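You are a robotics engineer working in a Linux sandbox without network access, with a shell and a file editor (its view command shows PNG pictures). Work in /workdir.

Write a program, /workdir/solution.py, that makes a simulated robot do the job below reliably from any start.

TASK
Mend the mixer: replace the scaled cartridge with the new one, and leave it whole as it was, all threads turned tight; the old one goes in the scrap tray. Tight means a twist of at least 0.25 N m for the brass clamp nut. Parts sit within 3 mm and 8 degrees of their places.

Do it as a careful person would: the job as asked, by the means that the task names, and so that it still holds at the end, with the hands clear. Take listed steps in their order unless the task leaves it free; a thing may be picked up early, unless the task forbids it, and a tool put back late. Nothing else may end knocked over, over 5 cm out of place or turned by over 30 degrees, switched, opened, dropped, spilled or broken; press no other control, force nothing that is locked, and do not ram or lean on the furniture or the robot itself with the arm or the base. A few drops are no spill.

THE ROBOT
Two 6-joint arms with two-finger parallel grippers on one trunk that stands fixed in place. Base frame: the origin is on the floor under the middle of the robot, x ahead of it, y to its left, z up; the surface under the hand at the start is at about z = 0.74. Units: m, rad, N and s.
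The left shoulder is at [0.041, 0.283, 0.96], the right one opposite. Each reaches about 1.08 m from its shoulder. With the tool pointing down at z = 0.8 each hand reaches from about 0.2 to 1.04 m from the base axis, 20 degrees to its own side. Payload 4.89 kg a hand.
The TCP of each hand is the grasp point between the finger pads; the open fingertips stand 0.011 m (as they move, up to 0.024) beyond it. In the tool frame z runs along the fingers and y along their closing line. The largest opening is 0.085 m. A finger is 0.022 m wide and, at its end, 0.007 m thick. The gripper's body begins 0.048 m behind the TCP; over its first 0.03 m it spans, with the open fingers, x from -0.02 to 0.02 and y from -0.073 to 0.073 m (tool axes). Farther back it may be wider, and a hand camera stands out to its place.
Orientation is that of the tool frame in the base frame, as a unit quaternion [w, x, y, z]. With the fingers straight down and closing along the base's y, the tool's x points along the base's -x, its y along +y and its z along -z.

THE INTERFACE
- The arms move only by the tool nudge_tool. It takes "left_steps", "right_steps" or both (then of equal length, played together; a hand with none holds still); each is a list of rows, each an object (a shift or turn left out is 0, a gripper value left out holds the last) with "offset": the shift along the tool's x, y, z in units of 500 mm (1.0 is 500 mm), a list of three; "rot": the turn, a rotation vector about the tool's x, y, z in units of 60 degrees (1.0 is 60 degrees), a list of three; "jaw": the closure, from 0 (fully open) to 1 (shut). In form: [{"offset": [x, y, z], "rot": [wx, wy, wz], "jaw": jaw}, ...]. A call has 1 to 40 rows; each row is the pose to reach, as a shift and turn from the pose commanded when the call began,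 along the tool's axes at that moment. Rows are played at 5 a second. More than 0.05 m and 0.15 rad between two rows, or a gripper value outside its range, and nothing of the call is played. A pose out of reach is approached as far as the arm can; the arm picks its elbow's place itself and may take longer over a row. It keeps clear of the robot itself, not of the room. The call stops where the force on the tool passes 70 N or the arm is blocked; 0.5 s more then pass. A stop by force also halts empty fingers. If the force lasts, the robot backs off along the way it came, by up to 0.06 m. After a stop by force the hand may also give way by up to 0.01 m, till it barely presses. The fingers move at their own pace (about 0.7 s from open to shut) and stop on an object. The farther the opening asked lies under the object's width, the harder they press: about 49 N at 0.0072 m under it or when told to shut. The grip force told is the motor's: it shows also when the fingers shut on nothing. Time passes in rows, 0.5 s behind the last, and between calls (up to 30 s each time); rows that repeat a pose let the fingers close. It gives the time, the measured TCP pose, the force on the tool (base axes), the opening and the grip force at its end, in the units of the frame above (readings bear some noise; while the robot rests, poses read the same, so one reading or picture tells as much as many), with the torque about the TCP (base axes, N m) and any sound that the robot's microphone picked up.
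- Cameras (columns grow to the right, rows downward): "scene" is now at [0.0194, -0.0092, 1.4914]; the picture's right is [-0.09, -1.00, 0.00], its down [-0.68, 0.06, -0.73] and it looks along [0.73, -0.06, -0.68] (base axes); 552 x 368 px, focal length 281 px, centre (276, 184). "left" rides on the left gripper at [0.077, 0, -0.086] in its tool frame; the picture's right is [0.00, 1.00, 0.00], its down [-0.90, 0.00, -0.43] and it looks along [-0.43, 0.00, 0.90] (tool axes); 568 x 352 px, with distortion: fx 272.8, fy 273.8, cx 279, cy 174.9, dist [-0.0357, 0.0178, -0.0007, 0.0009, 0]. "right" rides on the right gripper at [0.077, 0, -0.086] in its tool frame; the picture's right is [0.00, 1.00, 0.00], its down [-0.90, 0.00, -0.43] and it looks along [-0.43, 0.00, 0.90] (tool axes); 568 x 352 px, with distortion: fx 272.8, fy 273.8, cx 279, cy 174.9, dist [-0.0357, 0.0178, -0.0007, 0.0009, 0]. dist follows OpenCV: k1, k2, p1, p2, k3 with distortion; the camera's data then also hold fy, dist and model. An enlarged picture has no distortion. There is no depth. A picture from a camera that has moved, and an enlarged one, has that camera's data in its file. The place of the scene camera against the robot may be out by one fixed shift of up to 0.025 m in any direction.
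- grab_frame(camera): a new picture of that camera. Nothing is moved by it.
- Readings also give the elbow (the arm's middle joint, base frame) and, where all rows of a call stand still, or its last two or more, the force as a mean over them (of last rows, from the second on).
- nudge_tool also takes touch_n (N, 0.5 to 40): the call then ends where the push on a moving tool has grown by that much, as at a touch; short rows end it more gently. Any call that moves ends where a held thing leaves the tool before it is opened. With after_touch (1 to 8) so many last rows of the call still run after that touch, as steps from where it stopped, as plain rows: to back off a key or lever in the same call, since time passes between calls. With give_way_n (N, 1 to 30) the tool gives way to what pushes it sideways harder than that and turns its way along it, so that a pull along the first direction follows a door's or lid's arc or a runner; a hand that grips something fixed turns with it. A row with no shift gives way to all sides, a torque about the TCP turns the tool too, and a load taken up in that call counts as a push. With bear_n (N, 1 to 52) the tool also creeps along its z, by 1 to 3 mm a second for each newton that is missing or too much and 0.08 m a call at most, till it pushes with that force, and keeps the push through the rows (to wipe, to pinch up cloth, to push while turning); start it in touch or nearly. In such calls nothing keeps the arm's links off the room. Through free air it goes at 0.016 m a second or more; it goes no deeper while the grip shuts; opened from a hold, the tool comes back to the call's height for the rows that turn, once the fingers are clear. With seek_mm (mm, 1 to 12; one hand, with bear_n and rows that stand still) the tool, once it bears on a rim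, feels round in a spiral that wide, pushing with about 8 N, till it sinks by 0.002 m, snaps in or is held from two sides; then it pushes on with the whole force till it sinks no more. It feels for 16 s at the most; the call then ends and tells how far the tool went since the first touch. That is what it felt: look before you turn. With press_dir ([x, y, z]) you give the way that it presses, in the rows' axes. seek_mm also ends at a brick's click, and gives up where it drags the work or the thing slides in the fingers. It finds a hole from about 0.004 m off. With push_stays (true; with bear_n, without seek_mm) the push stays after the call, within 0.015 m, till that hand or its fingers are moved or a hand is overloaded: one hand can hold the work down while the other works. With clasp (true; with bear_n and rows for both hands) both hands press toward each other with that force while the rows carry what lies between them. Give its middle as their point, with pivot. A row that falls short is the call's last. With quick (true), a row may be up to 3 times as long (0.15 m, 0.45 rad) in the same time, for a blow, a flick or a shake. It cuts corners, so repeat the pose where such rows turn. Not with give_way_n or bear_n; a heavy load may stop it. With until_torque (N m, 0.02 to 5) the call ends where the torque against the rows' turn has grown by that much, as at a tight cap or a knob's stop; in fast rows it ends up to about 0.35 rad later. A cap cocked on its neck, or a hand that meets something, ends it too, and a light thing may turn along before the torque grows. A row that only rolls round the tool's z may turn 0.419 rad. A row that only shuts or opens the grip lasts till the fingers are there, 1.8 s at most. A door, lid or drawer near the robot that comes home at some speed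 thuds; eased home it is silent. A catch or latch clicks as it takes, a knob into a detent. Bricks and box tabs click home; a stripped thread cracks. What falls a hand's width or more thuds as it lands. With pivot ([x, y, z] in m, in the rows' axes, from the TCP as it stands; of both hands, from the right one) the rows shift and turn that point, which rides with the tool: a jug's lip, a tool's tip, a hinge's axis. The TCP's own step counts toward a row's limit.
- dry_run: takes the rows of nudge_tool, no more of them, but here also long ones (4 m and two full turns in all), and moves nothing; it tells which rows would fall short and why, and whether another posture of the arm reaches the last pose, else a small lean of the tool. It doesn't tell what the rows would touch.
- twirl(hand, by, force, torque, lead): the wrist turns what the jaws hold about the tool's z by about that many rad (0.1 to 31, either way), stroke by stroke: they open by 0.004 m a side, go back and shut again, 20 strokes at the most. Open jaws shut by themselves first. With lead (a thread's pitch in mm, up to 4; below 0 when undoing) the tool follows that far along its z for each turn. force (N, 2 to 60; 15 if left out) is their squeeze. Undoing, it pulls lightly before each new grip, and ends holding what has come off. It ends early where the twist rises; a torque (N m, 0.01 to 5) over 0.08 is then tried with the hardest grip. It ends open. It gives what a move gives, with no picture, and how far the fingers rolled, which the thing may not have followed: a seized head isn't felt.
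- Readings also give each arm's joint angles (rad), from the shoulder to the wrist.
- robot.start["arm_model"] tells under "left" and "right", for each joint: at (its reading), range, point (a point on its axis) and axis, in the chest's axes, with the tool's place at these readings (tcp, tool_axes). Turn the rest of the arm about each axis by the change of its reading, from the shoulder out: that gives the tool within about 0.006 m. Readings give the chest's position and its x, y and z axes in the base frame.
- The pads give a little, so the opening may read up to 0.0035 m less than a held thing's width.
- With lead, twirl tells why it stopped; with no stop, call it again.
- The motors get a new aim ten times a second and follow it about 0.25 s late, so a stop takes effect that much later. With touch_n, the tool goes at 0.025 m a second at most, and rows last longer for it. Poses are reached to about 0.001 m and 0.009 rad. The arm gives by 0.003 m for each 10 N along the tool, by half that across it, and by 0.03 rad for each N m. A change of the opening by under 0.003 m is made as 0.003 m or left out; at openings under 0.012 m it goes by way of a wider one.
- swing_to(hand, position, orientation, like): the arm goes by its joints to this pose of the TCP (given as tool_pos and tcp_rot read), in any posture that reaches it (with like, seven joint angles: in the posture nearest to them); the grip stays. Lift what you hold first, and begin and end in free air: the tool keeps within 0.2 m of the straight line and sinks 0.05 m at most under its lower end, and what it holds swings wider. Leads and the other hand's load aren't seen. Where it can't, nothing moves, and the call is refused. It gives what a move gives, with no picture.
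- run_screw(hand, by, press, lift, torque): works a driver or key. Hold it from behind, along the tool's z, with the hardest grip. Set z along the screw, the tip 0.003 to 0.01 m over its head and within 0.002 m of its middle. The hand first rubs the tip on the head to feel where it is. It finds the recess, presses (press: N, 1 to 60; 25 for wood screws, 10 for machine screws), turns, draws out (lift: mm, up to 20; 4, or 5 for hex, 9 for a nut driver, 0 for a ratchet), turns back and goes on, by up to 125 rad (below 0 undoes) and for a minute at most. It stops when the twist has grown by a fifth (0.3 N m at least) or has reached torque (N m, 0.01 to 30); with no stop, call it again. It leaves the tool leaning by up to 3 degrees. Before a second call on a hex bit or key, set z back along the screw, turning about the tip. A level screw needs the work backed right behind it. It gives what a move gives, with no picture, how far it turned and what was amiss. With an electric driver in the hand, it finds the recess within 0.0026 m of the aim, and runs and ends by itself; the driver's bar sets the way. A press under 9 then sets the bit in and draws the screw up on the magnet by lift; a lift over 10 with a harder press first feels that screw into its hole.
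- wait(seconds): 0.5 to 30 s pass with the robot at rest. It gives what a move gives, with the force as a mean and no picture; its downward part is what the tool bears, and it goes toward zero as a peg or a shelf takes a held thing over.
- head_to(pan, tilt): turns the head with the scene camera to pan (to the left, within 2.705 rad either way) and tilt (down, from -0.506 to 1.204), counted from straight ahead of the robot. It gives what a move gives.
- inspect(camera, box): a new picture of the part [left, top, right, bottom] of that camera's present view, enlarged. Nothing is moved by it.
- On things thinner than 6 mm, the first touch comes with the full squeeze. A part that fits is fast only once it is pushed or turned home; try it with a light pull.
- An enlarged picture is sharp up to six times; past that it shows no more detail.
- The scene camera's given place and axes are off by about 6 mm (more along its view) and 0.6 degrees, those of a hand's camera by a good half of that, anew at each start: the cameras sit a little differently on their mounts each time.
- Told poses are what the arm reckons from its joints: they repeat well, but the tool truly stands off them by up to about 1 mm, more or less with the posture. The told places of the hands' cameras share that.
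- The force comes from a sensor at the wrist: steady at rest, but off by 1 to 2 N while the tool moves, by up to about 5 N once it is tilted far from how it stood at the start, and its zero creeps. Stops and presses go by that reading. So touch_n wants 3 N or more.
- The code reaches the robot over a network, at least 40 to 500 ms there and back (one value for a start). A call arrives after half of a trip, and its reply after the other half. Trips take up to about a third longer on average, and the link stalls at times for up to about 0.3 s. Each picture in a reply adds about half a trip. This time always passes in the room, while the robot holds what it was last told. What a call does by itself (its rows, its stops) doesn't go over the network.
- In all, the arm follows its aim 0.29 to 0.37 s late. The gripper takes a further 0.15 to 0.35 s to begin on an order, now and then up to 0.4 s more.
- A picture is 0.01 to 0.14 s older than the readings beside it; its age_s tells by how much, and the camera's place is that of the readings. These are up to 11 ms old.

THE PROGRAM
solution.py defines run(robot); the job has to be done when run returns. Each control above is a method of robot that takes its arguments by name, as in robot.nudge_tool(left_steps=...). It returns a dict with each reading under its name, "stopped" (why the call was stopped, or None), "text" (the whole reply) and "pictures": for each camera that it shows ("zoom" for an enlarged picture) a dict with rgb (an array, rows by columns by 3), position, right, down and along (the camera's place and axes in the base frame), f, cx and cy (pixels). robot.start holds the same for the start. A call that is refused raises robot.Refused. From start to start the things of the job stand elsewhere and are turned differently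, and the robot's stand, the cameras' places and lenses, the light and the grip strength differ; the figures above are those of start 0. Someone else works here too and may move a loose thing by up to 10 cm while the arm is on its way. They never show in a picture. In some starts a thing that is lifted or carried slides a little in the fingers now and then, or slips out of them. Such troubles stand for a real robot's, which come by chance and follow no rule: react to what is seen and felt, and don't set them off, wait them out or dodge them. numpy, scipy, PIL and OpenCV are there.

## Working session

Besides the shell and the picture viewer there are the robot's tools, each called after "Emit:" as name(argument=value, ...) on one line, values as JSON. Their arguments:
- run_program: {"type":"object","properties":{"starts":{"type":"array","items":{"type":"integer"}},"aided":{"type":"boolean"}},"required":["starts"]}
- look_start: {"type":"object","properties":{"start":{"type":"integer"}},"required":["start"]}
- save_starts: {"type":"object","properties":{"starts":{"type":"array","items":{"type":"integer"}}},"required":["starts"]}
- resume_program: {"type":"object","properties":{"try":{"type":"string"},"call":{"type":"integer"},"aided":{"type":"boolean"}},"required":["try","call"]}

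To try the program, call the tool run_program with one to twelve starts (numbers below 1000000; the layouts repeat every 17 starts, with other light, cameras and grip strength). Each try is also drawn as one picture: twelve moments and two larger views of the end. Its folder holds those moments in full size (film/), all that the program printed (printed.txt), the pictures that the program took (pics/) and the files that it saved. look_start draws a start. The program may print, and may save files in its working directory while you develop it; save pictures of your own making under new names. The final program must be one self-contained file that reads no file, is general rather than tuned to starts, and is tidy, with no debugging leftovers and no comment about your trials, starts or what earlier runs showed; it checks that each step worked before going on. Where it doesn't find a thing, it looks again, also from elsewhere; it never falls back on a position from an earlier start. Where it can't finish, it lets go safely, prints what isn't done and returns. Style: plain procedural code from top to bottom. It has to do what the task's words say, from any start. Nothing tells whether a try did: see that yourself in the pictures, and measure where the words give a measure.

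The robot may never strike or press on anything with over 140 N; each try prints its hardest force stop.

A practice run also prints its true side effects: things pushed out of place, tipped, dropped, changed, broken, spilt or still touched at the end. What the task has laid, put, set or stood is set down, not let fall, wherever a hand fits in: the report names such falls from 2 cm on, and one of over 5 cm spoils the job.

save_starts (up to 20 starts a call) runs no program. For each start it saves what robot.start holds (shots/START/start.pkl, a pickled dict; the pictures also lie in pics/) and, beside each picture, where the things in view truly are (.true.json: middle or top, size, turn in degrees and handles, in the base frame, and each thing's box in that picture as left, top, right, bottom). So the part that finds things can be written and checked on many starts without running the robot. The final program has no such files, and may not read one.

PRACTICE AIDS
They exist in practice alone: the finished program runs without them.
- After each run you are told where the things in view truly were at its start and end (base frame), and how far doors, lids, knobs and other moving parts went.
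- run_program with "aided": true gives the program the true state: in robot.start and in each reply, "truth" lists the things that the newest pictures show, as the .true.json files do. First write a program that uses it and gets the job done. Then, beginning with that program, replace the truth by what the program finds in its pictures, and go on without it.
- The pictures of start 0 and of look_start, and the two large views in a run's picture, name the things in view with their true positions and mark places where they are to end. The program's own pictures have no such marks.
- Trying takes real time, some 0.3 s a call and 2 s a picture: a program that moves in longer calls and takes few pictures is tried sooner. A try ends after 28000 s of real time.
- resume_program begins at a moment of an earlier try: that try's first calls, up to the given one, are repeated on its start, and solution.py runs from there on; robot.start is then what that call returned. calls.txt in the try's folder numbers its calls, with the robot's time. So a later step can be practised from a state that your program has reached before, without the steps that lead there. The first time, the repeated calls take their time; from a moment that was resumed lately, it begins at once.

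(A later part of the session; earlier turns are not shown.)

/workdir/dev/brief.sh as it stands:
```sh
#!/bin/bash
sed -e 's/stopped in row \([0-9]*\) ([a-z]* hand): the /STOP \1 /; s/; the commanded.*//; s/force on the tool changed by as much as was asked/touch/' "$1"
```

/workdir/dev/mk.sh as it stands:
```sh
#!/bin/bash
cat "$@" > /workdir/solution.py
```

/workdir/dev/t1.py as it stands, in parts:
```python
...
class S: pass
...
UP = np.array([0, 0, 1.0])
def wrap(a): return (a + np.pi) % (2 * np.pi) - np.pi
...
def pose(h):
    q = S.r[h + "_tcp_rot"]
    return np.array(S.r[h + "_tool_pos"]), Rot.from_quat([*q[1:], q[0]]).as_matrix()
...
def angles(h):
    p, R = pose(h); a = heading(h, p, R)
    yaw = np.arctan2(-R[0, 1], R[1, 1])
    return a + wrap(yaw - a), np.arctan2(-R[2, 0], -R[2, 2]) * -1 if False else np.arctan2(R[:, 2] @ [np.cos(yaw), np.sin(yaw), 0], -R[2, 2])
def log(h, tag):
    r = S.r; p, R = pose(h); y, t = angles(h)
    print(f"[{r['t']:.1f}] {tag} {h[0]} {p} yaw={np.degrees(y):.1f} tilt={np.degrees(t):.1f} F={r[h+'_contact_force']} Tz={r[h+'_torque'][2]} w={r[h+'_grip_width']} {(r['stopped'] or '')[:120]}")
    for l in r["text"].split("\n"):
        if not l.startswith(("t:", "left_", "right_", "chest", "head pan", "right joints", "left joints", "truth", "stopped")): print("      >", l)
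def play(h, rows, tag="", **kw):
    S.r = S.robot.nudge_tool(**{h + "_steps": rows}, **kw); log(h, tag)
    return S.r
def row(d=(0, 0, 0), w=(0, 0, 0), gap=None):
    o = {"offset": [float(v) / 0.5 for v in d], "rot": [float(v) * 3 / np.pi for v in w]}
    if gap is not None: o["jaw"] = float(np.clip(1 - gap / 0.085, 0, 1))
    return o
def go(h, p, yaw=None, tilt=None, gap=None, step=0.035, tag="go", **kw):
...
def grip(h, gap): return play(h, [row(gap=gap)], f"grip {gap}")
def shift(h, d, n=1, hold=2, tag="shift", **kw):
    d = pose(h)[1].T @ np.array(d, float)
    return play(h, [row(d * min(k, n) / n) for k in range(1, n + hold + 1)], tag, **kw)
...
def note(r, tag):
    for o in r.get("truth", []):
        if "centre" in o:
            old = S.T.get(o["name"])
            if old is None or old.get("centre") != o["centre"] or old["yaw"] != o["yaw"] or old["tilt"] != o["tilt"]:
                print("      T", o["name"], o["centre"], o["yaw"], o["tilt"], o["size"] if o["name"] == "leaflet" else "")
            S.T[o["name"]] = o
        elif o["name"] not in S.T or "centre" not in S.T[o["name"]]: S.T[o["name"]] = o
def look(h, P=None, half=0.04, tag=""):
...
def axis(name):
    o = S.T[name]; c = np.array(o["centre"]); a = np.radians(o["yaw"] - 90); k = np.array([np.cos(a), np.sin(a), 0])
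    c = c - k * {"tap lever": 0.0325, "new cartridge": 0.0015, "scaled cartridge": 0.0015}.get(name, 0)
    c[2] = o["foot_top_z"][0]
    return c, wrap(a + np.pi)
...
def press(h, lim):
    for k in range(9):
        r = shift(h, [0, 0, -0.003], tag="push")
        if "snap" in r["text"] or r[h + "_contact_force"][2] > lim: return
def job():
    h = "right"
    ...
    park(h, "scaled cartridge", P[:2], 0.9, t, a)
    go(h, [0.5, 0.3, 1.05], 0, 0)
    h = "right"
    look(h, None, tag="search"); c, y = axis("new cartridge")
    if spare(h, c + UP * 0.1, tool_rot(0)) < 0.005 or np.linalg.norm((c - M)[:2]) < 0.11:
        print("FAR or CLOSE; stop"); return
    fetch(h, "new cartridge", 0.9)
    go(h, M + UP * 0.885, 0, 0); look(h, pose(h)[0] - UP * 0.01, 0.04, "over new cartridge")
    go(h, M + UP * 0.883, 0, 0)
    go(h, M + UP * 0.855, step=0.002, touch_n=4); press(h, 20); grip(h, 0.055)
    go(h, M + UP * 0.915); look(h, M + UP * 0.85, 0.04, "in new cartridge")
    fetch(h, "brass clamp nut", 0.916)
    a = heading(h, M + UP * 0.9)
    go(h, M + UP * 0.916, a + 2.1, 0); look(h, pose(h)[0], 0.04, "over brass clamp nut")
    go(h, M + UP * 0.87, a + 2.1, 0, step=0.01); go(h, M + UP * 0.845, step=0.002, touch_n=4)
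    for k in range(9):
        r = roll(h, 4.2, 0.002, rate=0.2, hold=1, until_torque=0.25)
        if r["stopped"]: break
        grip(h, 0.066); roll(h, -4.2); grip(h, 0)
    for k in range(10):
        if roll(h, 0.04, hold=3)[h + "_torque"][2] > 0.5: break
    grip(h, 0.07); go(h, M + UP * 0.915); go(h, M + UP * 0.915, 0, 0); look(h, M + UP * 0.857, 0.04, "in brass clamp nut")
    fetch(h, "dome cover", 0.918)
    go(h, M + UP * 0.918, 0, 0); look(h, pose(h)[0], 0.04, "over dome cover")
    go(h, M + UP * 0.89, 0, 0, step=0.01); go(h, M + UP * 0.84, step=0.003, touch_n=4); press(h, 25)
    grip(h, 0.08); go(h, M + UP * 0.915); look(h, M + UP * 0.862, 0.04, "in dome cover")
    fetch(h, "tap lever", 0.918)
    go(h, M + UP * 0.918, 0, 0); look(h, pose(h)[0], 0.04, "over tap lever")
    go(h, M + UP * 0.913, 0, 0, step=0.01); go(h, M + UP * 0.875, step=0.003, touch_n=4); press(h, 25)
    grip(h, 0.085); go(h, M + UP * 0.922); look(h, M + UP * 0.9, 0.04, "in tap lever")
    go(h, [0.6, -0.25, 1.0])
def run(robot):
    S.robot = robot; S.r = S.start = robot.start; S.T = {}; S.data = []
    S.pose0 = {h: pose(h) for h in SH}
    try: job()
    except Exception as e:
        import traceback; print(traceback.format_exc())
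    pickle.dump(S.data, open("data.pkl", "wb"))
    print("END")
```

```bash
cd /workdir; dev/brief.sh runs/015_start1/printed.txt | awk '/\[18[5-9]\./,/\[204\./' | cut -c1-150; dev/brief.sh runs/015_start7/printed.txt | grep -A12 "T scaled cartridge \[0.877, 0.222, 0.777" | cut -c1-150;  dev/brief.sh runs/015_start7/printed.txt | grep  "T \|>" | cut -c1-150 | tr -s ' ' | tr '\n' ';'; cat > dev/data.py <<'E'
import pickle, cv2, numpy as np
from PIL import Image, ImageDraw
def load(run):
    D = pickle.load(open(f'/workdir/runs/{run}/data.pkl','rb'))
    for d in D: d['pic']['rgb'] = cv2.imdecode(d['pic'].pop('png'), 1)
    return D
def sheet(ims, tags=None, cols=3, sc=1.0, out='/workdir/pics/m.png'):
    w,h=int(568*sc),int(352*sc)
    W=Image.new('RGB',(cols*w,((len(ims)+cols-1)//cols)*h))
    for k,im in enumerate(ims):
        im=Image.fromarray(im); s=min(w/im.width,h/im.height); im=im.resize((int(im.width*s),int(im.height*s)),Image.LANCZOS)
        if tags: ImageDraw.Draw(im).text((3,3),str(tags[k]),fill=(255,255,0))
        W.paste(im,((k%cols)*w,(k//cols)*h))
    W.save(out)
E
cd dev; python3 -c "
from data import *
D=[d for d in load('015_start1') if 'new cart' in d['tag']]
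sheet([d['pic']['rgb'] for d in D],[d['tag'] for d in D],4,0.75)"
```

```text
[187.1] go r [ 0.763  -0.2297  0.8333] yaw=166.0 tilt=-0.0 F=[-0.2, 0.0, -0.2] Tz=0.01 w=0.0851 
[188.6] go r [ 0.7639 -0.2297  0.7832] yaw=165.9 tilt=-0.0 F=[0.1, 0.7, 0.3] Tz=0.03 w=0.0851 
[191.5] grip 0 r [ 0.7639 -0.2298  0.7828] yaw=165.9 tilt=-0.0 F=[0.0, 0.5, 0.3] Tz=0.03 w=0.0347 
[193.2] go r [ 0.7636 -0.2301  0.8999] yaw=165.9 tilt=-0.0 F=[0.3, 0.5, -0.6] Tz=-0.01 w=0.0347 
      T new cartridge [0.765, -0.23, 0.89] 76.0 0 
[198.6] go r [ 0.7044 -0.0555  0.8864] yaw=14.1 tilt=0.1 F=[-0.1, 0.0, -0.2] Tz=0.03 w=0.0347 
[200.0] go r [ 0.7001 -0.0399  0.8853] yaw=-0.0 tilt=0.1 F=[0.4, -0.1, -0.3] Tz=0.02 w=0.0347 
      T new cartridge [0.699, -0.04, 0.876] -97.0 0 
[201.2] go r [ 0.7001 -0.0398  0.8833] yaw=-0.0 tilt=0.1 F=[0.4, -0.1, -0.3] Tz=0.02 w=0.0347 
[203.4] go r [ 0.7004 -0.0398  0.8733] yaw=0.0 tilt=0.0 F=[0.8, 0.7, 0.9] Tz=0.03 w=0.0347 STOP 8 touch
[204.8] push r [ 0.7004 -0.0398  0.8732] yaw=0.0 tilt=0.0 F=[-0.2, 0.0, 6.3] Tz=0.03 w=0.0347 
      T scaled cartridge [0.877, 0.222, 0.777] -90.0 0 
[157.6] go l [0.8769 0.2218 0.9009] yaw=-19.2 tilt=17.6 F=[-0.1, 0.2, 0.1] Tz=0.0 w=0.0851 
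[160.7] go l [0.5006 0.2995 1.0505] yaw=-0.1 tilt=-0.1 F=[-0.5, -0.3, 0.0] Tz=0.0 w=0.0851 
[162.6] go r [ 0.7336 -0.1152  0.9001] yaw=0.1 tilt=-0.0 F=[0.3, -0.2, -0.5] Tz=0.01 w=0.0851 
[163.8] go r [ 0.7338 -0.1154  0.8334] yaw=0.1 tilt=-0.2 F=[0.2, 0.5, 0.2] Tz=0.02 w=0.0851 
[167.2] go r [ 0.7332 -0.1147  0.8327] yaw=-91.9 tilt=0.1 F=[0.5, 0.6, -0.2] Tz=0.01 w=0.0851 
[172.4] go r [ 0.7335 -0.1147  0.8326] yaw=63.8 tilt=-0.2 F=[0.8, 0.2, -0.3] Tz=0.01 w=0.0851 
[174.0] go r [ 0.7334 -0.1149  0.833 ] yaw=91.1 tilt=0.4 F=[0.3, 0.4, -0.4] Tz=0.0 w=0.0851 
[177.4] go r [ 0.7337 -0.1152  0.8332] yaw=181.3 tilt=-0.2 F=[0.8, 0.1, -1.0] Tz=0.0 w=0.0851 
[178.7] go r [ 0.7335 -0.1153  0.783 ] yaw=181.1 tilt=-0.1 F=[0.4, 0.1, -0.2] Tz=0.01 w=0.0851 
[180.5] grip 0 r [ 0.7335 -0.1153  0.7833] yaw=181.1 tilt=-0.1 F=[0.2, 0.0, 0.0] Tz=0.02 w=0.0349 
      T new cartridge [0.735, -0.116, 0.773] 91.0 0 
[182.0] go r [ 0.7332 -0.1149  0.8998] yaw=181.1 tilt=-0.1 F=[0.7, 0.3, -1.4] Tz=-0.01 w=0.0349 
 T new cartridge [0.735, -0.115, 0.773] 91.0 0 ; T dome cover [0.85, 0.01, 0.841] -90.0 0 ; T tap lever [0.818, 0.01, 0.881] -90.0 0 ; T scrap tray [0.877, 0.222, 0.751] -97.0 0 ; T leaflet [1.121, 0.023, 0.873] -102.0 0 [0.42, 0.193, 0.265]; > heard: pop; T tap lever [0.556, -0.249, 0.914] -91.0 0 ; T tap lever [0.558, -0.251, 0.759] -90.0 0 ; T brass clamp nut [0.85, 0.01, 0.841] -90.0 0 ; T scaled cartridge [0.849, 0.01, 0.851] -90.0 0 ; > heard: pop; T dome cover [0.719, -0.25, 0.913] -91.0 1 ; T dome cover [0.72, -0.25, 0.761] -90.0 0 ; T brass clamp nut [0.85, -0.249, 0.914] -105.0 0 ; T brass clamp nut [0.85, -0.25, 0.756] -105.0 0 ; T scaled cartridge [0.848, 0.011, 0.899] -90.0 1 ; T scaled cartridge [0.875, 0.222, 0.885] -90.0 0 ; T scaled cartridge [0.875, 0.221, 0.887] -90.0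 0 ; T scaled cartridge [0.877, 0.222, 0.777] -90.0 0 ; T new cartridge [0.735, -0.116, 0.773] 91.0 0 ; T new cartridge [0.735, -0.115, 0.889] 91.0 0 ; T new cartridge [0.847, 0.01, 0.874] -90.0 0 ; T new cartridge [0.849, 0.01, 0.851] -90.0 0 ; T brass clamp nut [0.85, -0.251, 0.909] -105.0 0 ; T brass clamp nut [0.849, 0.011, 0.91] 36.0 0 ; T brass clamp nut [0.85, 0.01, 0.841] 35.0 0 ; T dome cover [0.72, -0.251, 0.761] -90.0 0 ; T dome cover [0.719, -0.25, 0.912] -90.0 0 ; T dome cover [0.85, 0.011, 0.912] -90.0 1 ; > heard: snap; T dome cover [0.85, 0.01, 0.841] -90.0 0 ; T tap lever [0.557, -0.251, 0.913] -90.0 0 ; T tap lever [0.817, 0.011, 0.911] -90.0 1 ; T tap lever [0.818, 0.01, 0.883] -90.0 0 ;
```

View /workdir/pics/m.png

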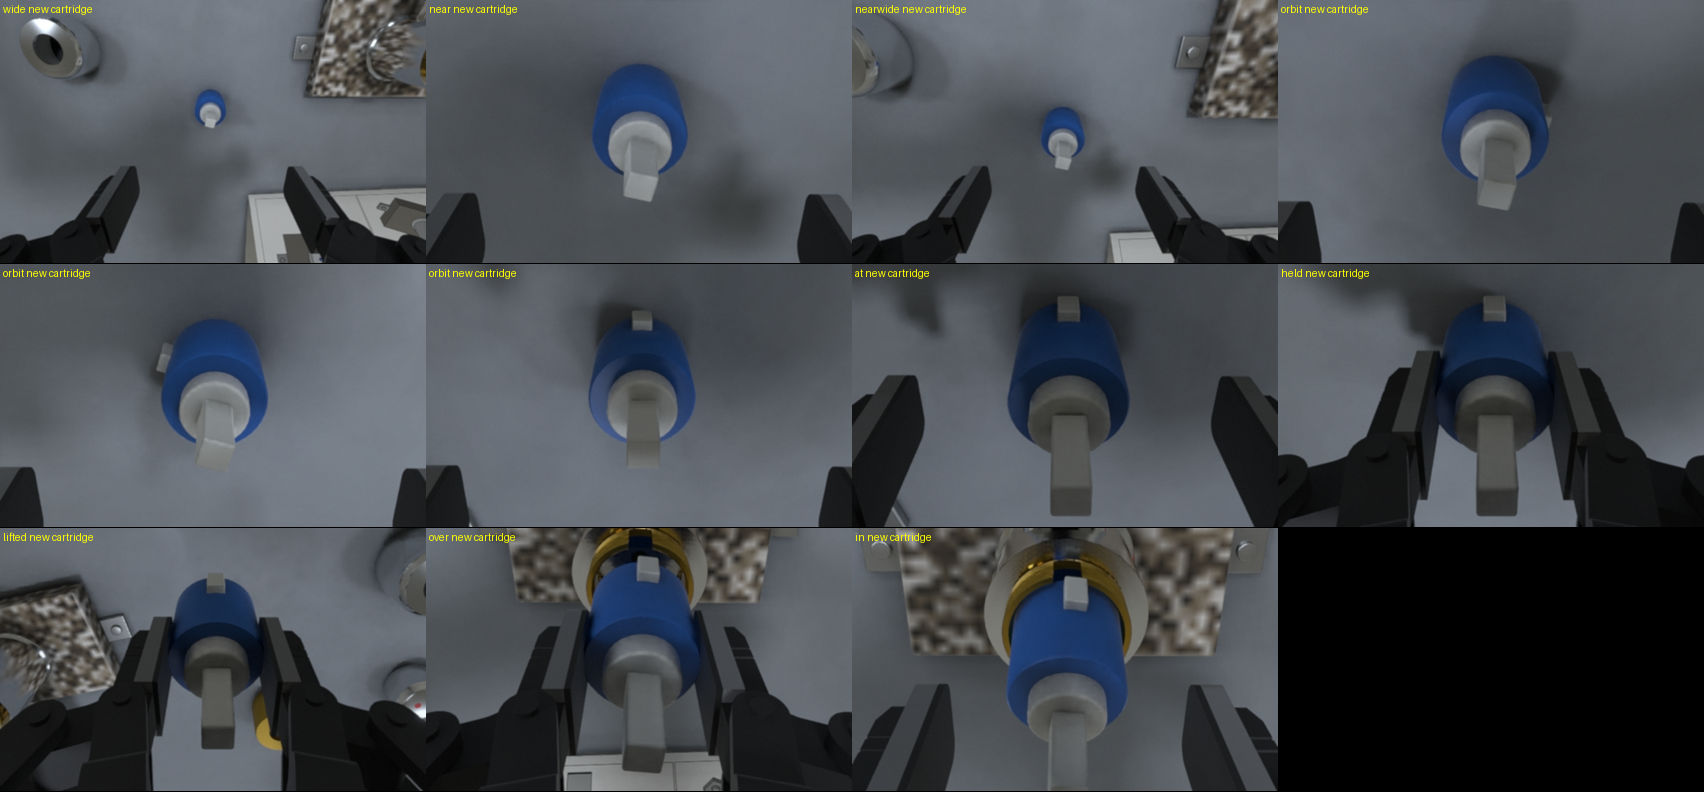

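```bash
cd /workdir/dev; python3 -c "
from data import *
D=[d for d in load('015_start7') if d['tag'] in ('over','near dome cover','held dome cover','over dome cover','in dome cover','near brass clamp nut','held brass clamp nut','over brass clamp nut','in brass clamp nut','near tap lever','over tap lever','on scaled cartridge','in new cartridge','wide dome cover','tray','lifted scaled cartridge')]
sheet([d['pic']['rgb'] for d in D],[d['tag'] for d in D],4,0.8)"
```

```text
(no output)
```

View /workdir/pics/m.png

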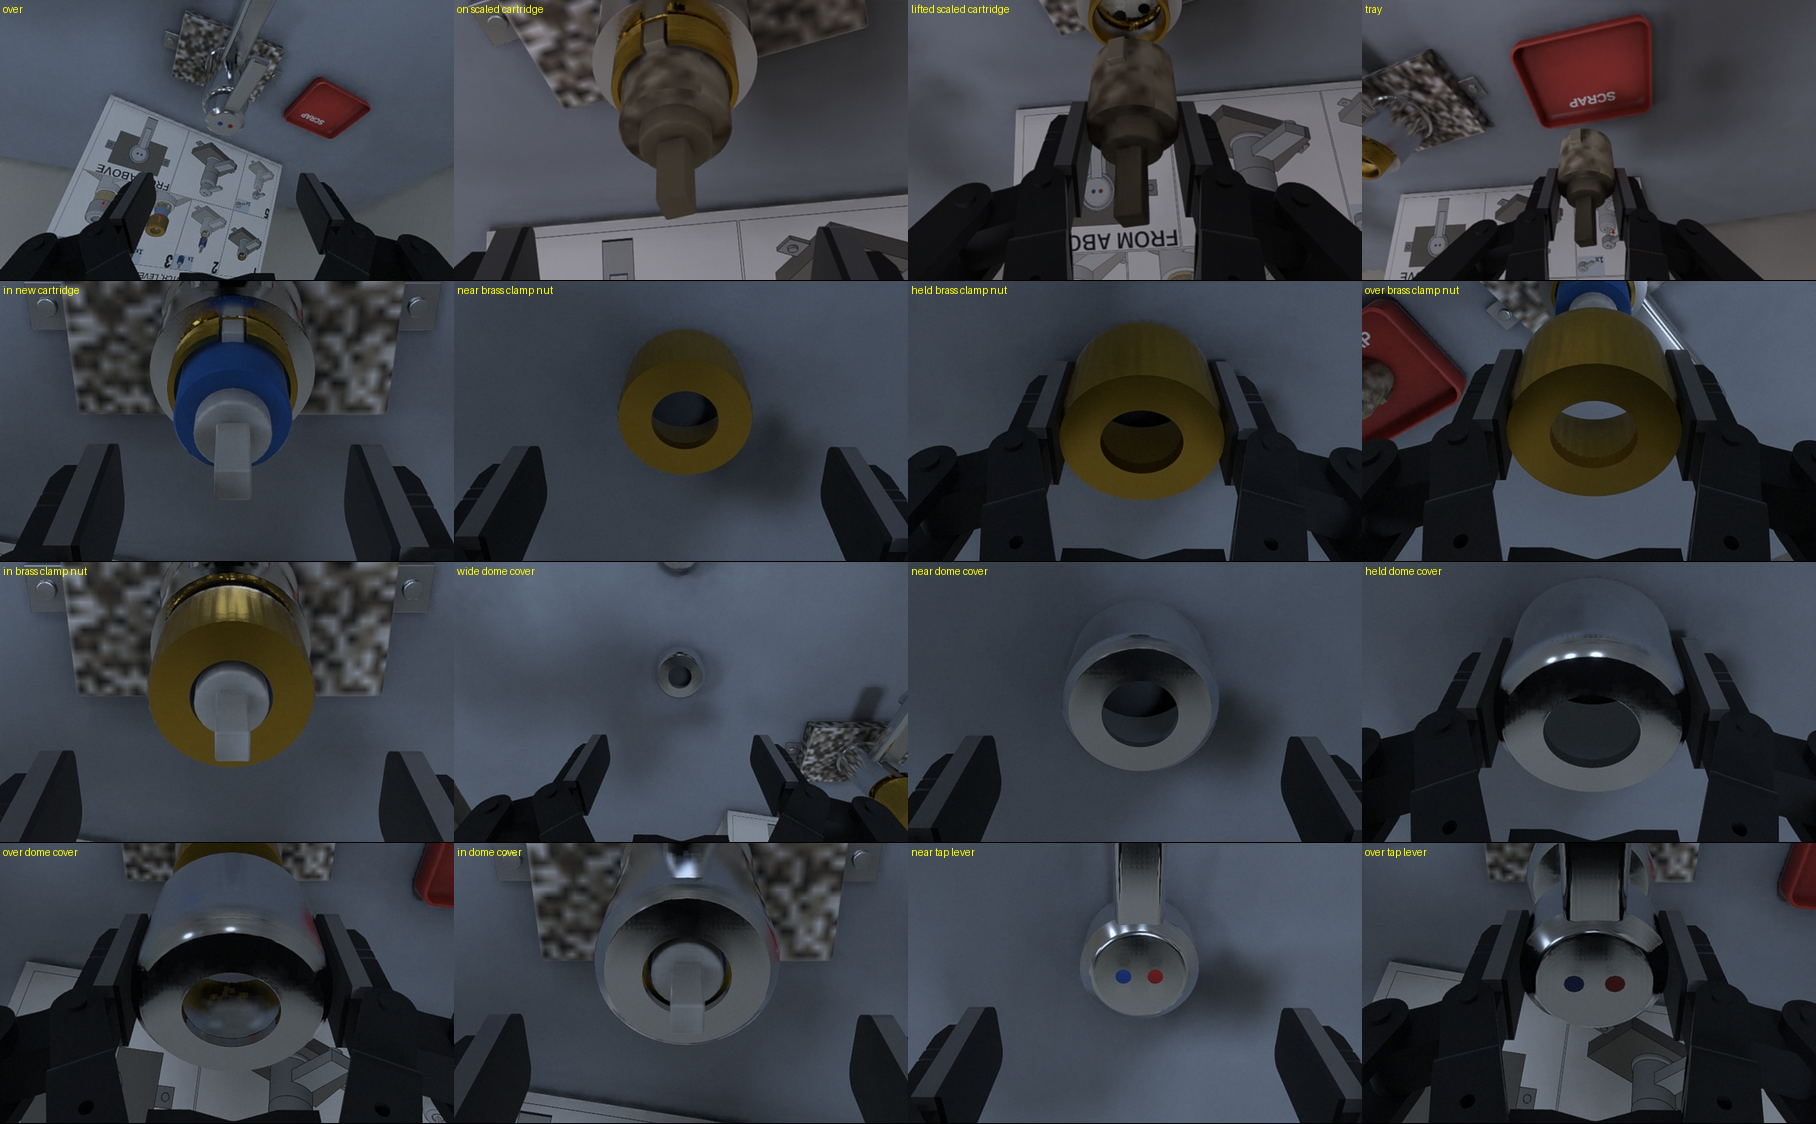

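```bash
cd /workdir/dev; python3 - <<'E'
s=open('t1.py').read()
s=s.replace('''        if "snap" in r["text"] or r[h + "_contact_force"][2] > lim: return
''','''        if "snap" in r["text"] or r[h + "_contact_force"][2] > lim: break
    snapped = "snap" in r["text"]
    shift(h, [0, 0, r[h + "_contact_force"][2] * 0.0005], tag="unload")
    return snapped
def toppress(h, M, ztop, gap):
    go(h, M + UP * (ztop + 0.018), gap=0.085); go(h, M + UP * (ztop + 0.028)); grip(h, gap)
    go(h, M + UP * (ztop + 0.012), step=0.002, touch_n=4, tag="top")
    press(h, 45); go(h, M + UP * (ztop + 0.028)); grip(h, 0.085)
def inhand(h, name):
    c, y = axis(name); p = pose(h)[0]
    print("      INHAND", name, c - p, np.degrees(wrap(y - angles(h)[0])), S.T[name]["tilt"])
    return (c - p) * [1, 1, 0] * (np.linalg.norm((c - p)[:2]) > 0.0017), wrap(y - angles(h)[0])
''')
s=s.replace('''    go(h, M + UP * 0.883, 0, 0)
''','''    d, y = inhand(h, "new cartridge"); M0 = M; M = M0 - d
    go(h, M + UP * 0.883, -y, 0)
''').replace('press(h, 20); grip(h, 0.055)','press(h, 24); grip(h, 0.055); M = M0')
s=s.replace('''    go(h, M + UP * 0.87, a + 2.1''','''    d, y = inhand(h, "brass clamp nut"); M = M0 - d
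    go(h, M + UP * 0.87, a + 2.1''').replace('    for k in range(10):\n','    M = M0\n    for k in range(10):\n')
s=s.replace('''    go(h, M + UP * 0.89, 0, 0, step=0.01); go(h, M + UP * 0.84, step=0.003, touch_n=4); press(h, 25)
    grip(h, 0.08);''','''    d, y = inhand(h, "dome cover"); M = M0 - d
    go(h, M + UP * 0.89, 0, 0, step=0.01); go(h, M + UP * 0.84, step=0.003, touch_n=4); ok = press(h, 22); M = M0
    grip(h, 0.08)
    if not ok: toppress(h, M, 0.863, 0.036)
   ''')
s=s.replace('''    go(h, M + UP * 0.913, 0, 0, step=0.01); go(h, M + UP * 0.875, step=0.003, touch_n=4); press(h, 25)
    grip(h, 0.085);''','''    d, y = inhand(h, "tap lever"); M = M0 - d
    go(h, M + UP * 0.913, -y, 0, step=0.01); go(h, M + UP * 0.875, step=0.003, touch_n=4); ok = press(h, 22); M = M0
    grip(h, 0.085)
    if not ok: toppress(h, M, 0.901, 0.01)
   ''')
s=s.replace('''    S.r = S.robot.nudge_tool(**{h + "_steps": rows}, **kw); log(h, tag)
''','''    S.r = S.robot.nudge_tool(**{h + "_steps": rows}, **kw); log(h, tag)
    if S.r["stopped"] and not ("as was asked" in S.r["stopped"] or "amount asked" in S.r["stopped"]):
        print(S.r["stopped"]); look(h, None, tag="trouble"); S.r = S.robot.wait(seconds=2); log(h, "wait"); look(h, None, tag="trouble")
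        note(S.robot.inspect(camera="scene", box=[150, 80, 400, 250]), ""); raise RuntimeError("trouble")
''')
s=s.replace('    print("END")','    print("END" + " " * 2500)')
open('t1.py','w').write(s)
E
./mk.sh t1.py
```

```text
(no output)
```

Emit:
run_program(starts=[3,4,5,8,9,10,11,12], aided=true)

```text
start 3: the program ran to its end; ended at 304 s after 191 calls; force stops 0; side effects: none; picture: runs/016_start3/film.png
truly, at the start (base frame, m): new cartridge middle [0.689, -0.23, 0.773], turned -163.0 degrees; dome cover middle [0.75, -0.09, 0.841], turned -90.0 degrees; tap lever middle [0.718, -0.09, 0.881], turned -90.0 degrees; scrap tray top [0.673, 0.105, 0.744], turned -113.0 degrees
truly, at the end (base frame, m): new cartridge middle [0.749, -0.09, 0.851], turned -91.0 degrees; brass clamp nut middle [0.75, -0.09, 0.841], turned 28.0 degrees; dome cover middle [0.751, -0.373, 0.761], turned -79.0 degrees; tap lever middle [0.588, -0.38, 0.759], turned -90.0 degrees; scaled cartridge middle [0.671, 0.105, 0.777], turned -90.0 degrees; scrap tray top [0.673, 0.105, 0.744], turned -113.0 degrees; scrap tray middle [0.673, 0.105, 0.751], turned -113.0 degrees; leaflet middle [0.969, -0.042, 0.873], turned -99.0 degrees

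start 4: the program ran to its end; ended at 365 s after 238 calls; force stops 0; side effects: none; picture: runs/016_start4/film.png
truly, at the start (base frame, m): new cartridge middle [0.735, -0.156, 0.773], turned -55.0 degrees; dome cover middle [0.75, 0.01, 0.841], turned -90.0 degrees; tap lever middle [0.718, 0.01, 0.881], turned -90.0 degrees; scrap tray top [0.655, 0.314, 0.744], turned -56.0 degrees
truly, at the end (base frame, m): new cartridge middle [0.749, 0.01, 0.851], turned -90.0 degrees; dome cover middle [0.75, 0.01, 0.841], turned -89.0 degrees; tap lever middle [0.719, 0.01, 0.881], turned -90.0 degrees; scaled cartridge middle [0.652, 0.314, 0.777], turned -91.0 degrees; scrap tray top [0.655, 0.314, 0.744], turned -56.0 degrees; scrap tray middle [0.655, 0.314, 0.751], turned -56.0 degrees; leaflet middle [0.99, -0.106, 0.873], turned -90.0 degrees

start 5: the program ran to its end; ended at 339 s after 191 calls; force stops 0; side effects: none; picture: runs/016_start5/film.png
truly, at the start (base frame, m): new cartridge middle [0.757, -0.195, 0.773], turned 41.0 degrees; dome cover middle [0.7, -0.04, 0.841], turned -90.0 degrees; tap lever middle [0.668, -0.04, 0.881], turned -90.0 degrees; scrap tray top [0.648, 0.181, 0.744], turned -61.0 degrees; scrap tray middle [0.648, 0.181, 0.751], turned -61.0 degrees
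truly, at the end (base frame, m): new cartridge middle [0.699, -0.04, 0.851], turned -91.0 degrees; brass clamp nut middle [0.7, -0.04, 0.841], turned 34.0 degrees; dome cover middle [0.699, -0.376, 0.761], turned -104.0 degrees; tap lever middle [0.539, -0.379, 0.759], turned -90.0 degrees; scaled cartridge middle [0.648, 0.181, 0.777], turned -90.0 degrees; scrap tray top [0.648, 0.181, 0.744], turned -61.0 degrees; scrap tray middle [0.648, 0.181, 0.751], turned -61.0 degrees

start 8: the program ran to its end; ended at 402 s after 240 calls; force stops 0; side effects: none; picture: runs/016_start8/film.png
truly, at the start (base frame, m): new cartridge middle [0.758, -0.286, 0.773], turned 164.0 degrees; dome cover middle [0.8, -0.09, 0.841], turned -90.0 degrees; tap lever middle [0.768, -0.09, 0.881], turned -90.0 degrees; scrap tray top [0.798, 0.222, 0.744], turned -55.0 degrees; scrap tray middle [0.798, 0.222, 0.751], turned -55.0 degrees
truly, at the end (base frame, m): new cartridge middle [0.799, -0.09, 0.851], turned -90.0 degrees; dome cover middle [0.8, -0.09, 0.841], turned -91.0 degrees; tap lever middle [0.768, -0.09, 0.881], turned -90.0 degrees; scaled cartridge middle [0.797, 0.223, 0.777], turned -89.0 degrees; scrap tray top [0.798, 0.222, 0.744], turned -55.0 degrees; scrap tray middle [0.798, 0.222, 0.751], turned -55.0 degrees

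start 9: the program ran to its end; ended at 400 s after 240 calls; force stops 0; side effects: none; picture: runs/016_start9/film.png
truly, at the start (base frame, m): new cartridge middle [0.715, -0.151, 0.773], turned 72.0 degrees; dome cover middle [0.75, 0.01, 0.841], turned -90.0 degrees; tap lever middle [0.718, 0.01, 0.881], turned -90.0 degrees; scrap tray top [0.627, 0.197, 0.744], turned -124.0 degrees; scrap tray middle [0.627, 0.197, 0.751], turned -124.0 degrees
truly, at the end (base frame, m): new cartridge middle [0.749, 0.01, 0.851], turned -90.0 degrees; dome cover middle [0.75, 0.01, 0.841], turned -89.0 degrees; tap lever middle [0.718, 0.01, 0.881], turned -90.0 degrees; scaled cartridge middle [0.625, 0.196, 0.777], turned -90.0 degrees; scrap tray top [0.627, 0.197, 0.744], turned -124.0 degrees; scrap tray middle [0.627, 0.197, 0.751], turned -124.0 degrees

start 10: the program ran to its end; ended at 216 s after 122 calls; force stops 0; side effects: none; picture: runs/016_start10/film.png
truly, at the start (base frame, m): new cartridge middle [0.817, -0.264, 0.773], turned -15.0 degrees; dome cover middle [0.8, -0.04, 0.841], turned -90.0 degrees; tap lever middle [0.768, -0.04, 0.881], turned -90.0 degrees; scrap tray top [0.702, 0.153, 0.744], turned -84.0 degrees; scrap tray middle [0.702, 0.153, 0.751], turned -84.0 degrees
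truly, at the end (base frame, m): new cartridge middle [0.816, -0.235, 0.773], turned -47.0 degrees; brass clamp nut middle [0.67, -0.249, 0.756], turned -105.0 degrees; dome cover middle [0.543, -0.25, 0.761], turned -82.0 degrees; tap lever middle [0.638, -0.38, 0.759], turned -90.0 degrees; scaled cartridge middle [0.701, 0.153, 0.777], turned -91.0 degrees; scrap tray top [0.702, 0.153, 0.744], turned -84.0 degrees; leaflet middle [1.029, -0.137, 0.873], turned -93.0 degrees; scrap tray middle [0.702, 0.153, 0.751], turned -84.0 degrees

start 11: the program ran to its end; ended at 421 s after 240 calls; force stops 0; side effects: none; picture: runs/016_start11/film.png
truly, at the start (base frame, m): new cartridge middle [0.696, -0.276, 0.773], turned -131.0 degrees; dome cover middle [0.75, -0.09, 0.841], turned -90.0 degrees; tap lever middle [0.718, -0.09, 0.881], turned -90.0 degrees; scrap tray top [0.72, 0.217, 0.744], turned -87.0 degrees
truly, at the end (base frame, m): new cartridge middle [0.749, -0.09, 0.851], turned -91.0 degrees; dome cover middle [0.75, -0.09, 0.841], turned -90.0 degrees; tap lever middle [0.718, -0.09, 0.881], turned -90.0 degrees; scaled cartridge middle [0.72, 0.217, 0.777], turned -90.0 degrees; scrap tray top [0.72, 0.217, 0.744], turned -87.0 degrees; scrap tray middle [0.72, 0.217, 0.751], turned -87.0 degrees

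start 12: the program ran to its end; ended at 234 s after 153 calls; force stops 0; side effects: none; picture: runs/016_start12/film.png
truly, at the start (base frame, m): new cartridge middle [0.739, -0.169, 0.773], turned -18.0 degrees; dome cover middle [0.75, 0.01, 0.841], turned -90.0 degrees; tap lever middle [0.718, 0.01, 0.881], turned -90.0 degrees; scrap tray top [0.741, 0.262, 0.744], turned -66.0 degrees
truly, at the end (base frame, m):
```

```bash
cd /workdir; for r in runs/016_*; do echo == $r; dev/brief.sh $r/printed.txt | grep "INHAND\|> \|Error\|FAR\|top \|stopped" | cut -c1-150 | tr -s ' '; done
```

```text
== runs/016_start10
 > heard: pop
 > heard: pop
 > heard: thud
 note(S.robot.inspect(camera="scene", box=[150, 80, 400, 250]), ""); raise RuntimeError("trouble")
RuntimeError: trouble
== runs/016_start11
 > heard: pop
 > heard: pop
 INHAND new cartridge [ 0.0006 -0.0008 -0.0437] 0.9996562225727001 0
 INHAND brass clamp nut [-0.0005 -0.0004 -0.0231] -11.694786962114156 0
 INHAND dome cover [ 0.0002 -0.0002 -0.0264] -0.11459197919615255 1
 > heard: snap
 INHAND tap lever [ 0.0007 -0.0008 -0.0249] -0.6562294481285362 1
[400.7] top r [ 0.7501 -0.0904 0.917 ] yaw=0.7 tilt=-0.1 F=[-0.1, -0.9, 0.7] Tz=0.01 w=0.0103 STOP 9 touch
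 > heard: snap
== runs/016_start12
 > heard: pop
 > heard: pop
 INHAND new cartridge [-0.0001 -0.0005 -0.044 ] -0.22849641381351493 0
 > heard: thud
 note(S.robot.inspect(camera="scene", box=[150, 80, 400, 250]), ""); raise RuntimeError("trouble")
RuntimeError: trouble
== runs/016_start3
 > heard: pop
 > heard: pop
 INHAND new cartridge [ 0.0005 -0.0001 -0.0434] 0.885408593762213 0
 INHAND brass clamp nut [ 0. 0.0006 -0.0241] -12.844475685645378 0
 note(S.robot.inspect(camera="scene", box=[150, 80, 400, 250]), ""); raise RuntimeError("trouble")
RuntimeError: trouble
== runs/016_start4
 > heard: pop
 > heard: pop
 INHAND new cartridge [ 0.0012 -0.0002 -0.0437] 0.6562260104711217 0
 INHAND brass clamp nut [-0.001 0.0002 -0.0264] -14.16688042772228 0
 INHAND dome cover [-0.0005 -0.0009 -0.0287] 0.7705886953895418 0
 > heard: snap
 INHAND tap lever [ 0.0002 -0.0002 -0.0239] -0.1148203587971713 1
[348.0] top r [0.7499 0.0102 0.9169] yaw=0.1 tilt=0.2 F=[-0.4, -0.3, 0.5] Tz=0.02 w=0.0099 STOP 9 touch
 > heard: snap
 > heard: pop
 > heard: snap
== runs/016_start5
 > heard: pop
 > heard: pop
 INHAND new cartridge [-0.0003 0.0009 -0.0438] -0.115279644501216 1
 INHAND brass clamp nut [-0.0001 0.001 -0.0241] -13.738664099193887 1
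 note(S.robot.inspect(camera="scene", box=[150, 80, 400, 250]), ""); raise RuntimeError("trouble")
RuntimeError: trouble
== runs/016_start8
 > heard: pop
 > heard: pop
 INHAND new cartridge [ 0.0007 -0.0007 -0.0435] -0.540604934111418 1
 INHAND brass clamp nut [-0.0001 -0.0002 -0.0233] -11.716159111392425 0
 INHAND dome cover [-0.0001 0.0002 -0.0272] -1.1145925521602686 1
 > heard: snap
 INHAND tap lever [-0.0006 0. -0.0251] -0.542094552756259 0
[385.1] top r [ 0.8004 -0.0902 0.9169] yaw=0.7 tilt=-0.3 F=[-0.2, 0.1, 1.9] Tz=0.02 w=0.0101 STOP 8 touch
 > heard: snap
== runs/016_start9
 > heard: pop
 > heard: pop
 INHAND new cartridge [-0.0003 -0.0006 -0.0431] -0.1145916354204547 0
 INHAND brass clamp nut [-0.0003 -0.0001 -0.0233] -19.658798396230782 0
 INHAND dome cover [ 0. -0.0001 -0.0281] 0.34331529187762816 0
 > heard: snap
 INHAND tap lever [-0. 0.0004 -0.0234] 0.22918487512569283 0
[381.4] top r [0.7503 0.0102 0.9164] yaw=-0.2 tilt=-0.0 F=[0.3, 0.5, 1.2] Tz=0.0 w=0.0096 STOP 8 touch
 > heard: snap
```

```bash
cd /workdir; for s in 10 12 3 5; do echo == $s; dev/brief.sh runs/016_start$s/printed.txt | grep -B7 -A5 "\] wait" | cut -c1-230 ; done; echo == 4;  dev/brief.sh runs/016_start4/printed.txt | grep -A16 "\] top" | cut -c1-130; cd dev; python3 -c "
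from data import *
D=[d for s in (10,12,3,5) for d in load('016_start%d'%s)[-3:][::2]]
sheet([d['pic']['rgb'] for d in D],[d['tag'] for d in D],4,0.7)"
```

```text
== 10
      T new cartridge [0.816, -0.264, 0.773] -15.0 0 
[209.1] go r [ 0.8176 -0.2626  0.8999] yaw=75.0 tilt=0.0 F=[-0.3, 0.6, -1.4] Tz=-0.02 w=0.0347 
      T new cartridge [0.817, -0.265, 0.889] -15.0 0 
[211.2] go r [ 0.811  -0.1867  0.8951] yaw=49.5 tilt=-0.2 F=[0.1, 0.4, -0.4] Tz=0.0 w=0.0 STOP 4 held thing left the tool
      > heard: thud
STOP 4 held thing left the tool
      T new cartridge [0.816, -0.235, 0.773] -47.0 0 
[214.5] wait r [ 0.8111 -0.1866  0.8949] yaw=49.5 tilt=-0.1 F=[-0.3, 0.1, -0.3] Tz=0.01 w=0.0 
Traceback (most recent call last):
  File "solution.py", line 209, in run
    try: job()
         ~~~^^
  File "solution.py", line 173, in job
== 12
[223.4] go r [ 0.6209 -0.2491  0.7631] yaw=-0.1 tilt=-0.1 F=[0.3, -1.0, 0.4] Tz=-0.01 w=0.0852 
[225.9] grip 0 r [ 0.621  -0.249   0.7633] yaw=-0.1 tilt=-0.1 F=[0.9, -1.0, 0.4] Tz=-0.01 w=0.0508 
[228.0] go r [ 0.6203 -0.2498  0.916 ] yaw=-0.1 tilt=0.1 F=[0.6, -0.1, -1.6] Tz=0.01 w=0.0501 
      T brass clamp nut [0.62, -0.25, 0.909] -106.0 0 
[230.5] go r [ 0.661  -0.1682  0.9158] yaw=44.5 tilt=0.1 F=[0.2, -0.3, -0.2] Tz=-0.01 w=0.0032 STOP 7 held thing left the tool
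      > heard: thud
STOP 7 held thing left the tool
[233.5] wait r [ 0.6608 -0.1684  0.9159] yaw=44.4 tilt=0.1 F=[0.2, -0.3, -0.2] Tz=-0.02 w=0.0 
Traceback (most recent call last):
  File "solution.py", line 209, in run
    try: job()
         ~~~^^
  File "solution.py", line 180, in job
== 3
[293.7] go r [ 0.7492 -0.38    0.9182] yaw=0.0 tilt=0.0 F=[0.4, 0.2, 0.0] Tz=0.0 w=0.0853 
[295.2] go r [ 0.7493 -0.3797  0.817 ] yaw=-0.1 tilt=0.0 F=[-0.1, 0.1, 0.1] Tz=0.01 w=0.0853 
[296.8] go r [ 0.7492 -0.3796  0.7672] yaw=-0.1 tilt=0.0 F=[0.1, -0.3, -0.3] Tz=0.02 w=0.0853 
[299.1] grip 0 r [ 0.749  -0.3797  0.7672] yaw=0.0 tilt=0.0 F=[0.4, 0.0, 0.3] Tz=0.02 w=0.0584 
[301.1] go r [ 0.7484 -0.3804  0.9035] yaw=-0.1 tilt=0.2 F=[0.2, -0.6, -0.3] Tz=0.01 w=0.0032 STOP 5 held thing left the tool
STOP 5 held thing left the tool
      T dome cover [0.751, -0.373, 0.761] -79.0 0 
[303.8] wait r [ 0.7484 -0.3802  0.9035] yaw=-0.0 tilt=0.3 F=[0.1, -0.1, 0.2] Tz=0.02 w=0.0 
Traceback (most recent call last):
  File "solution.py", line 209, in run
    try: job()
         ~~~^^
  File "solution.py", line 191, in job
== 5
[326.9] go r [ 0.6994 -0.3797  0.9175] yaw=0.1 tilt=0.1 F=[-0.2, -0.2, 0.2] Tz=0.0 w=0.0851 
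[328.7] go r [ 0.6998 -0.3798  0.8169] yaw=-0.5 tilt=-0.3 F=[0.0, 0.1, 0.3] Tz=0.0 w=0.0851 
[330.9] go r [ 0.6996 -0.3805  0.767 ] yaw=-0.0 tilt=0.0 F=[0.3, 0.0, 0.7] Tz=0.0 w=0.0851 
[333.6] grip 0 r [ 0.6996 -0.3805  0.7672] yaw=-0.0 tilt=0.0 F=[-0.1, -0.1, 0.7] Tz=0.01 w=0.0585 
[335.7] go r [ 0.6997 -0.3802  0.9109] yaw=0.0 tilt=0.0 F=[0.0, -0.1, -0.3] Tz=-0.01 w=0.0258 STOP 5 held thing left the tool
STOP 5 held thing left the tool
      T dome cover [0.699, -0.376, 0.761] -104.0 0 
[338.7] wait r [ 0.6995 -0.38    0.9111] yaw=0.0 tilt=0.1 F=[0.1, -0.1, -0.1] Tz=-0.01 w=0.0 
Traceback (most recent call last):
  File "solution.py", line 209, in run
    try: job()
         ~~~^^
  File "solution.py", line 191, in job
== 4
[348.0] top r [0.7499 0.0102 0.9169] yaw=0.1 tilt=0.2 F=[-0.4, -0.3, 0.5] Tz=0.02 w=0.0099 STOP 9 touch
[349.3] push r [0.7499 0.0102 0.9168] yaw=0.1 tilt=0.2 F=[-0.7, -0.2, 5.2] Tz=0.02 w=0.0099 
[350.6] push r [0.7499 0.0102 0.9167] yaw=0.1 tilt=0.3 F=[-1.7, -1.4, 10.8] Tz=0.01 w=0.0099 
[352.1] push r [0.7499 0.0103 0.9166] yaw=0.1 tilt=0.3 F=[-2.4, -1.6, 16.2] Tz=0.01 w=0.0099 
[353.4] push r [0.7499 0.0103 0.9166] yaw=0.1 tilt=0.3 F=[-3.5, -2.2, 21.5] Tz=0.0 w=0.0099 
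[354.7] push r [0.7499 0.0104 0.9165] yaw=0.1 tilt=0.5 F=[-4.5, -2.5, 26.8] Tz=0.01 w=0.0105 
[356.0] push r [0.7499 0.0105 0.9164] yaw=0.1 tilt=0.5 F=[-5.4, -2.9, 32.2] Tz=0.02 w=0.0105 
[357.3] push r [0.7493 0.0101 0.9155] yaw=0.1 tilt=0.5 F=[-5.7, -3.6, 36.5] Tz=0.0 w=0.0105 
      > heard: snap
[358.6] unload r [0.7494 0.0099 0.9157] yaw=0.1 tilt=0.2 F=[-0.5, -0.6, 4.4] Tz=0.01 w=0.0099 
[359.6] go r [0.7506 0.0102 0.9274] yaw=0.1 tilt=0.1 F=[-0.2, -0.1, -0.4] Tz=-0.01 w=0.0099 
      > heard: pop
[361.5] grip 0.085 r [0.7506 0.0102 0.9274] yaw=0.1 tilt=0.1 F=[-0.2, -0.1, -0.3] Tz=-0.01 w=0.0852 
      > heard: snap
[362.4] go r [0.7496 0.01   0.922 ] yaw=0.1 tilt=0.1 F=[-0.4, -0.1, -0.3] Tz=-0.02 w=0.0852 
      T tap lever [0.719, 0.01, 0.881] -90.0 0 
[365.1] go r [ 0.5993 -0.2498  1.0006] yaw=0.1 tilt=0.3 F=[-0.5, 0.0, -0.1] Tz=-0.04 w=0.0852 
```

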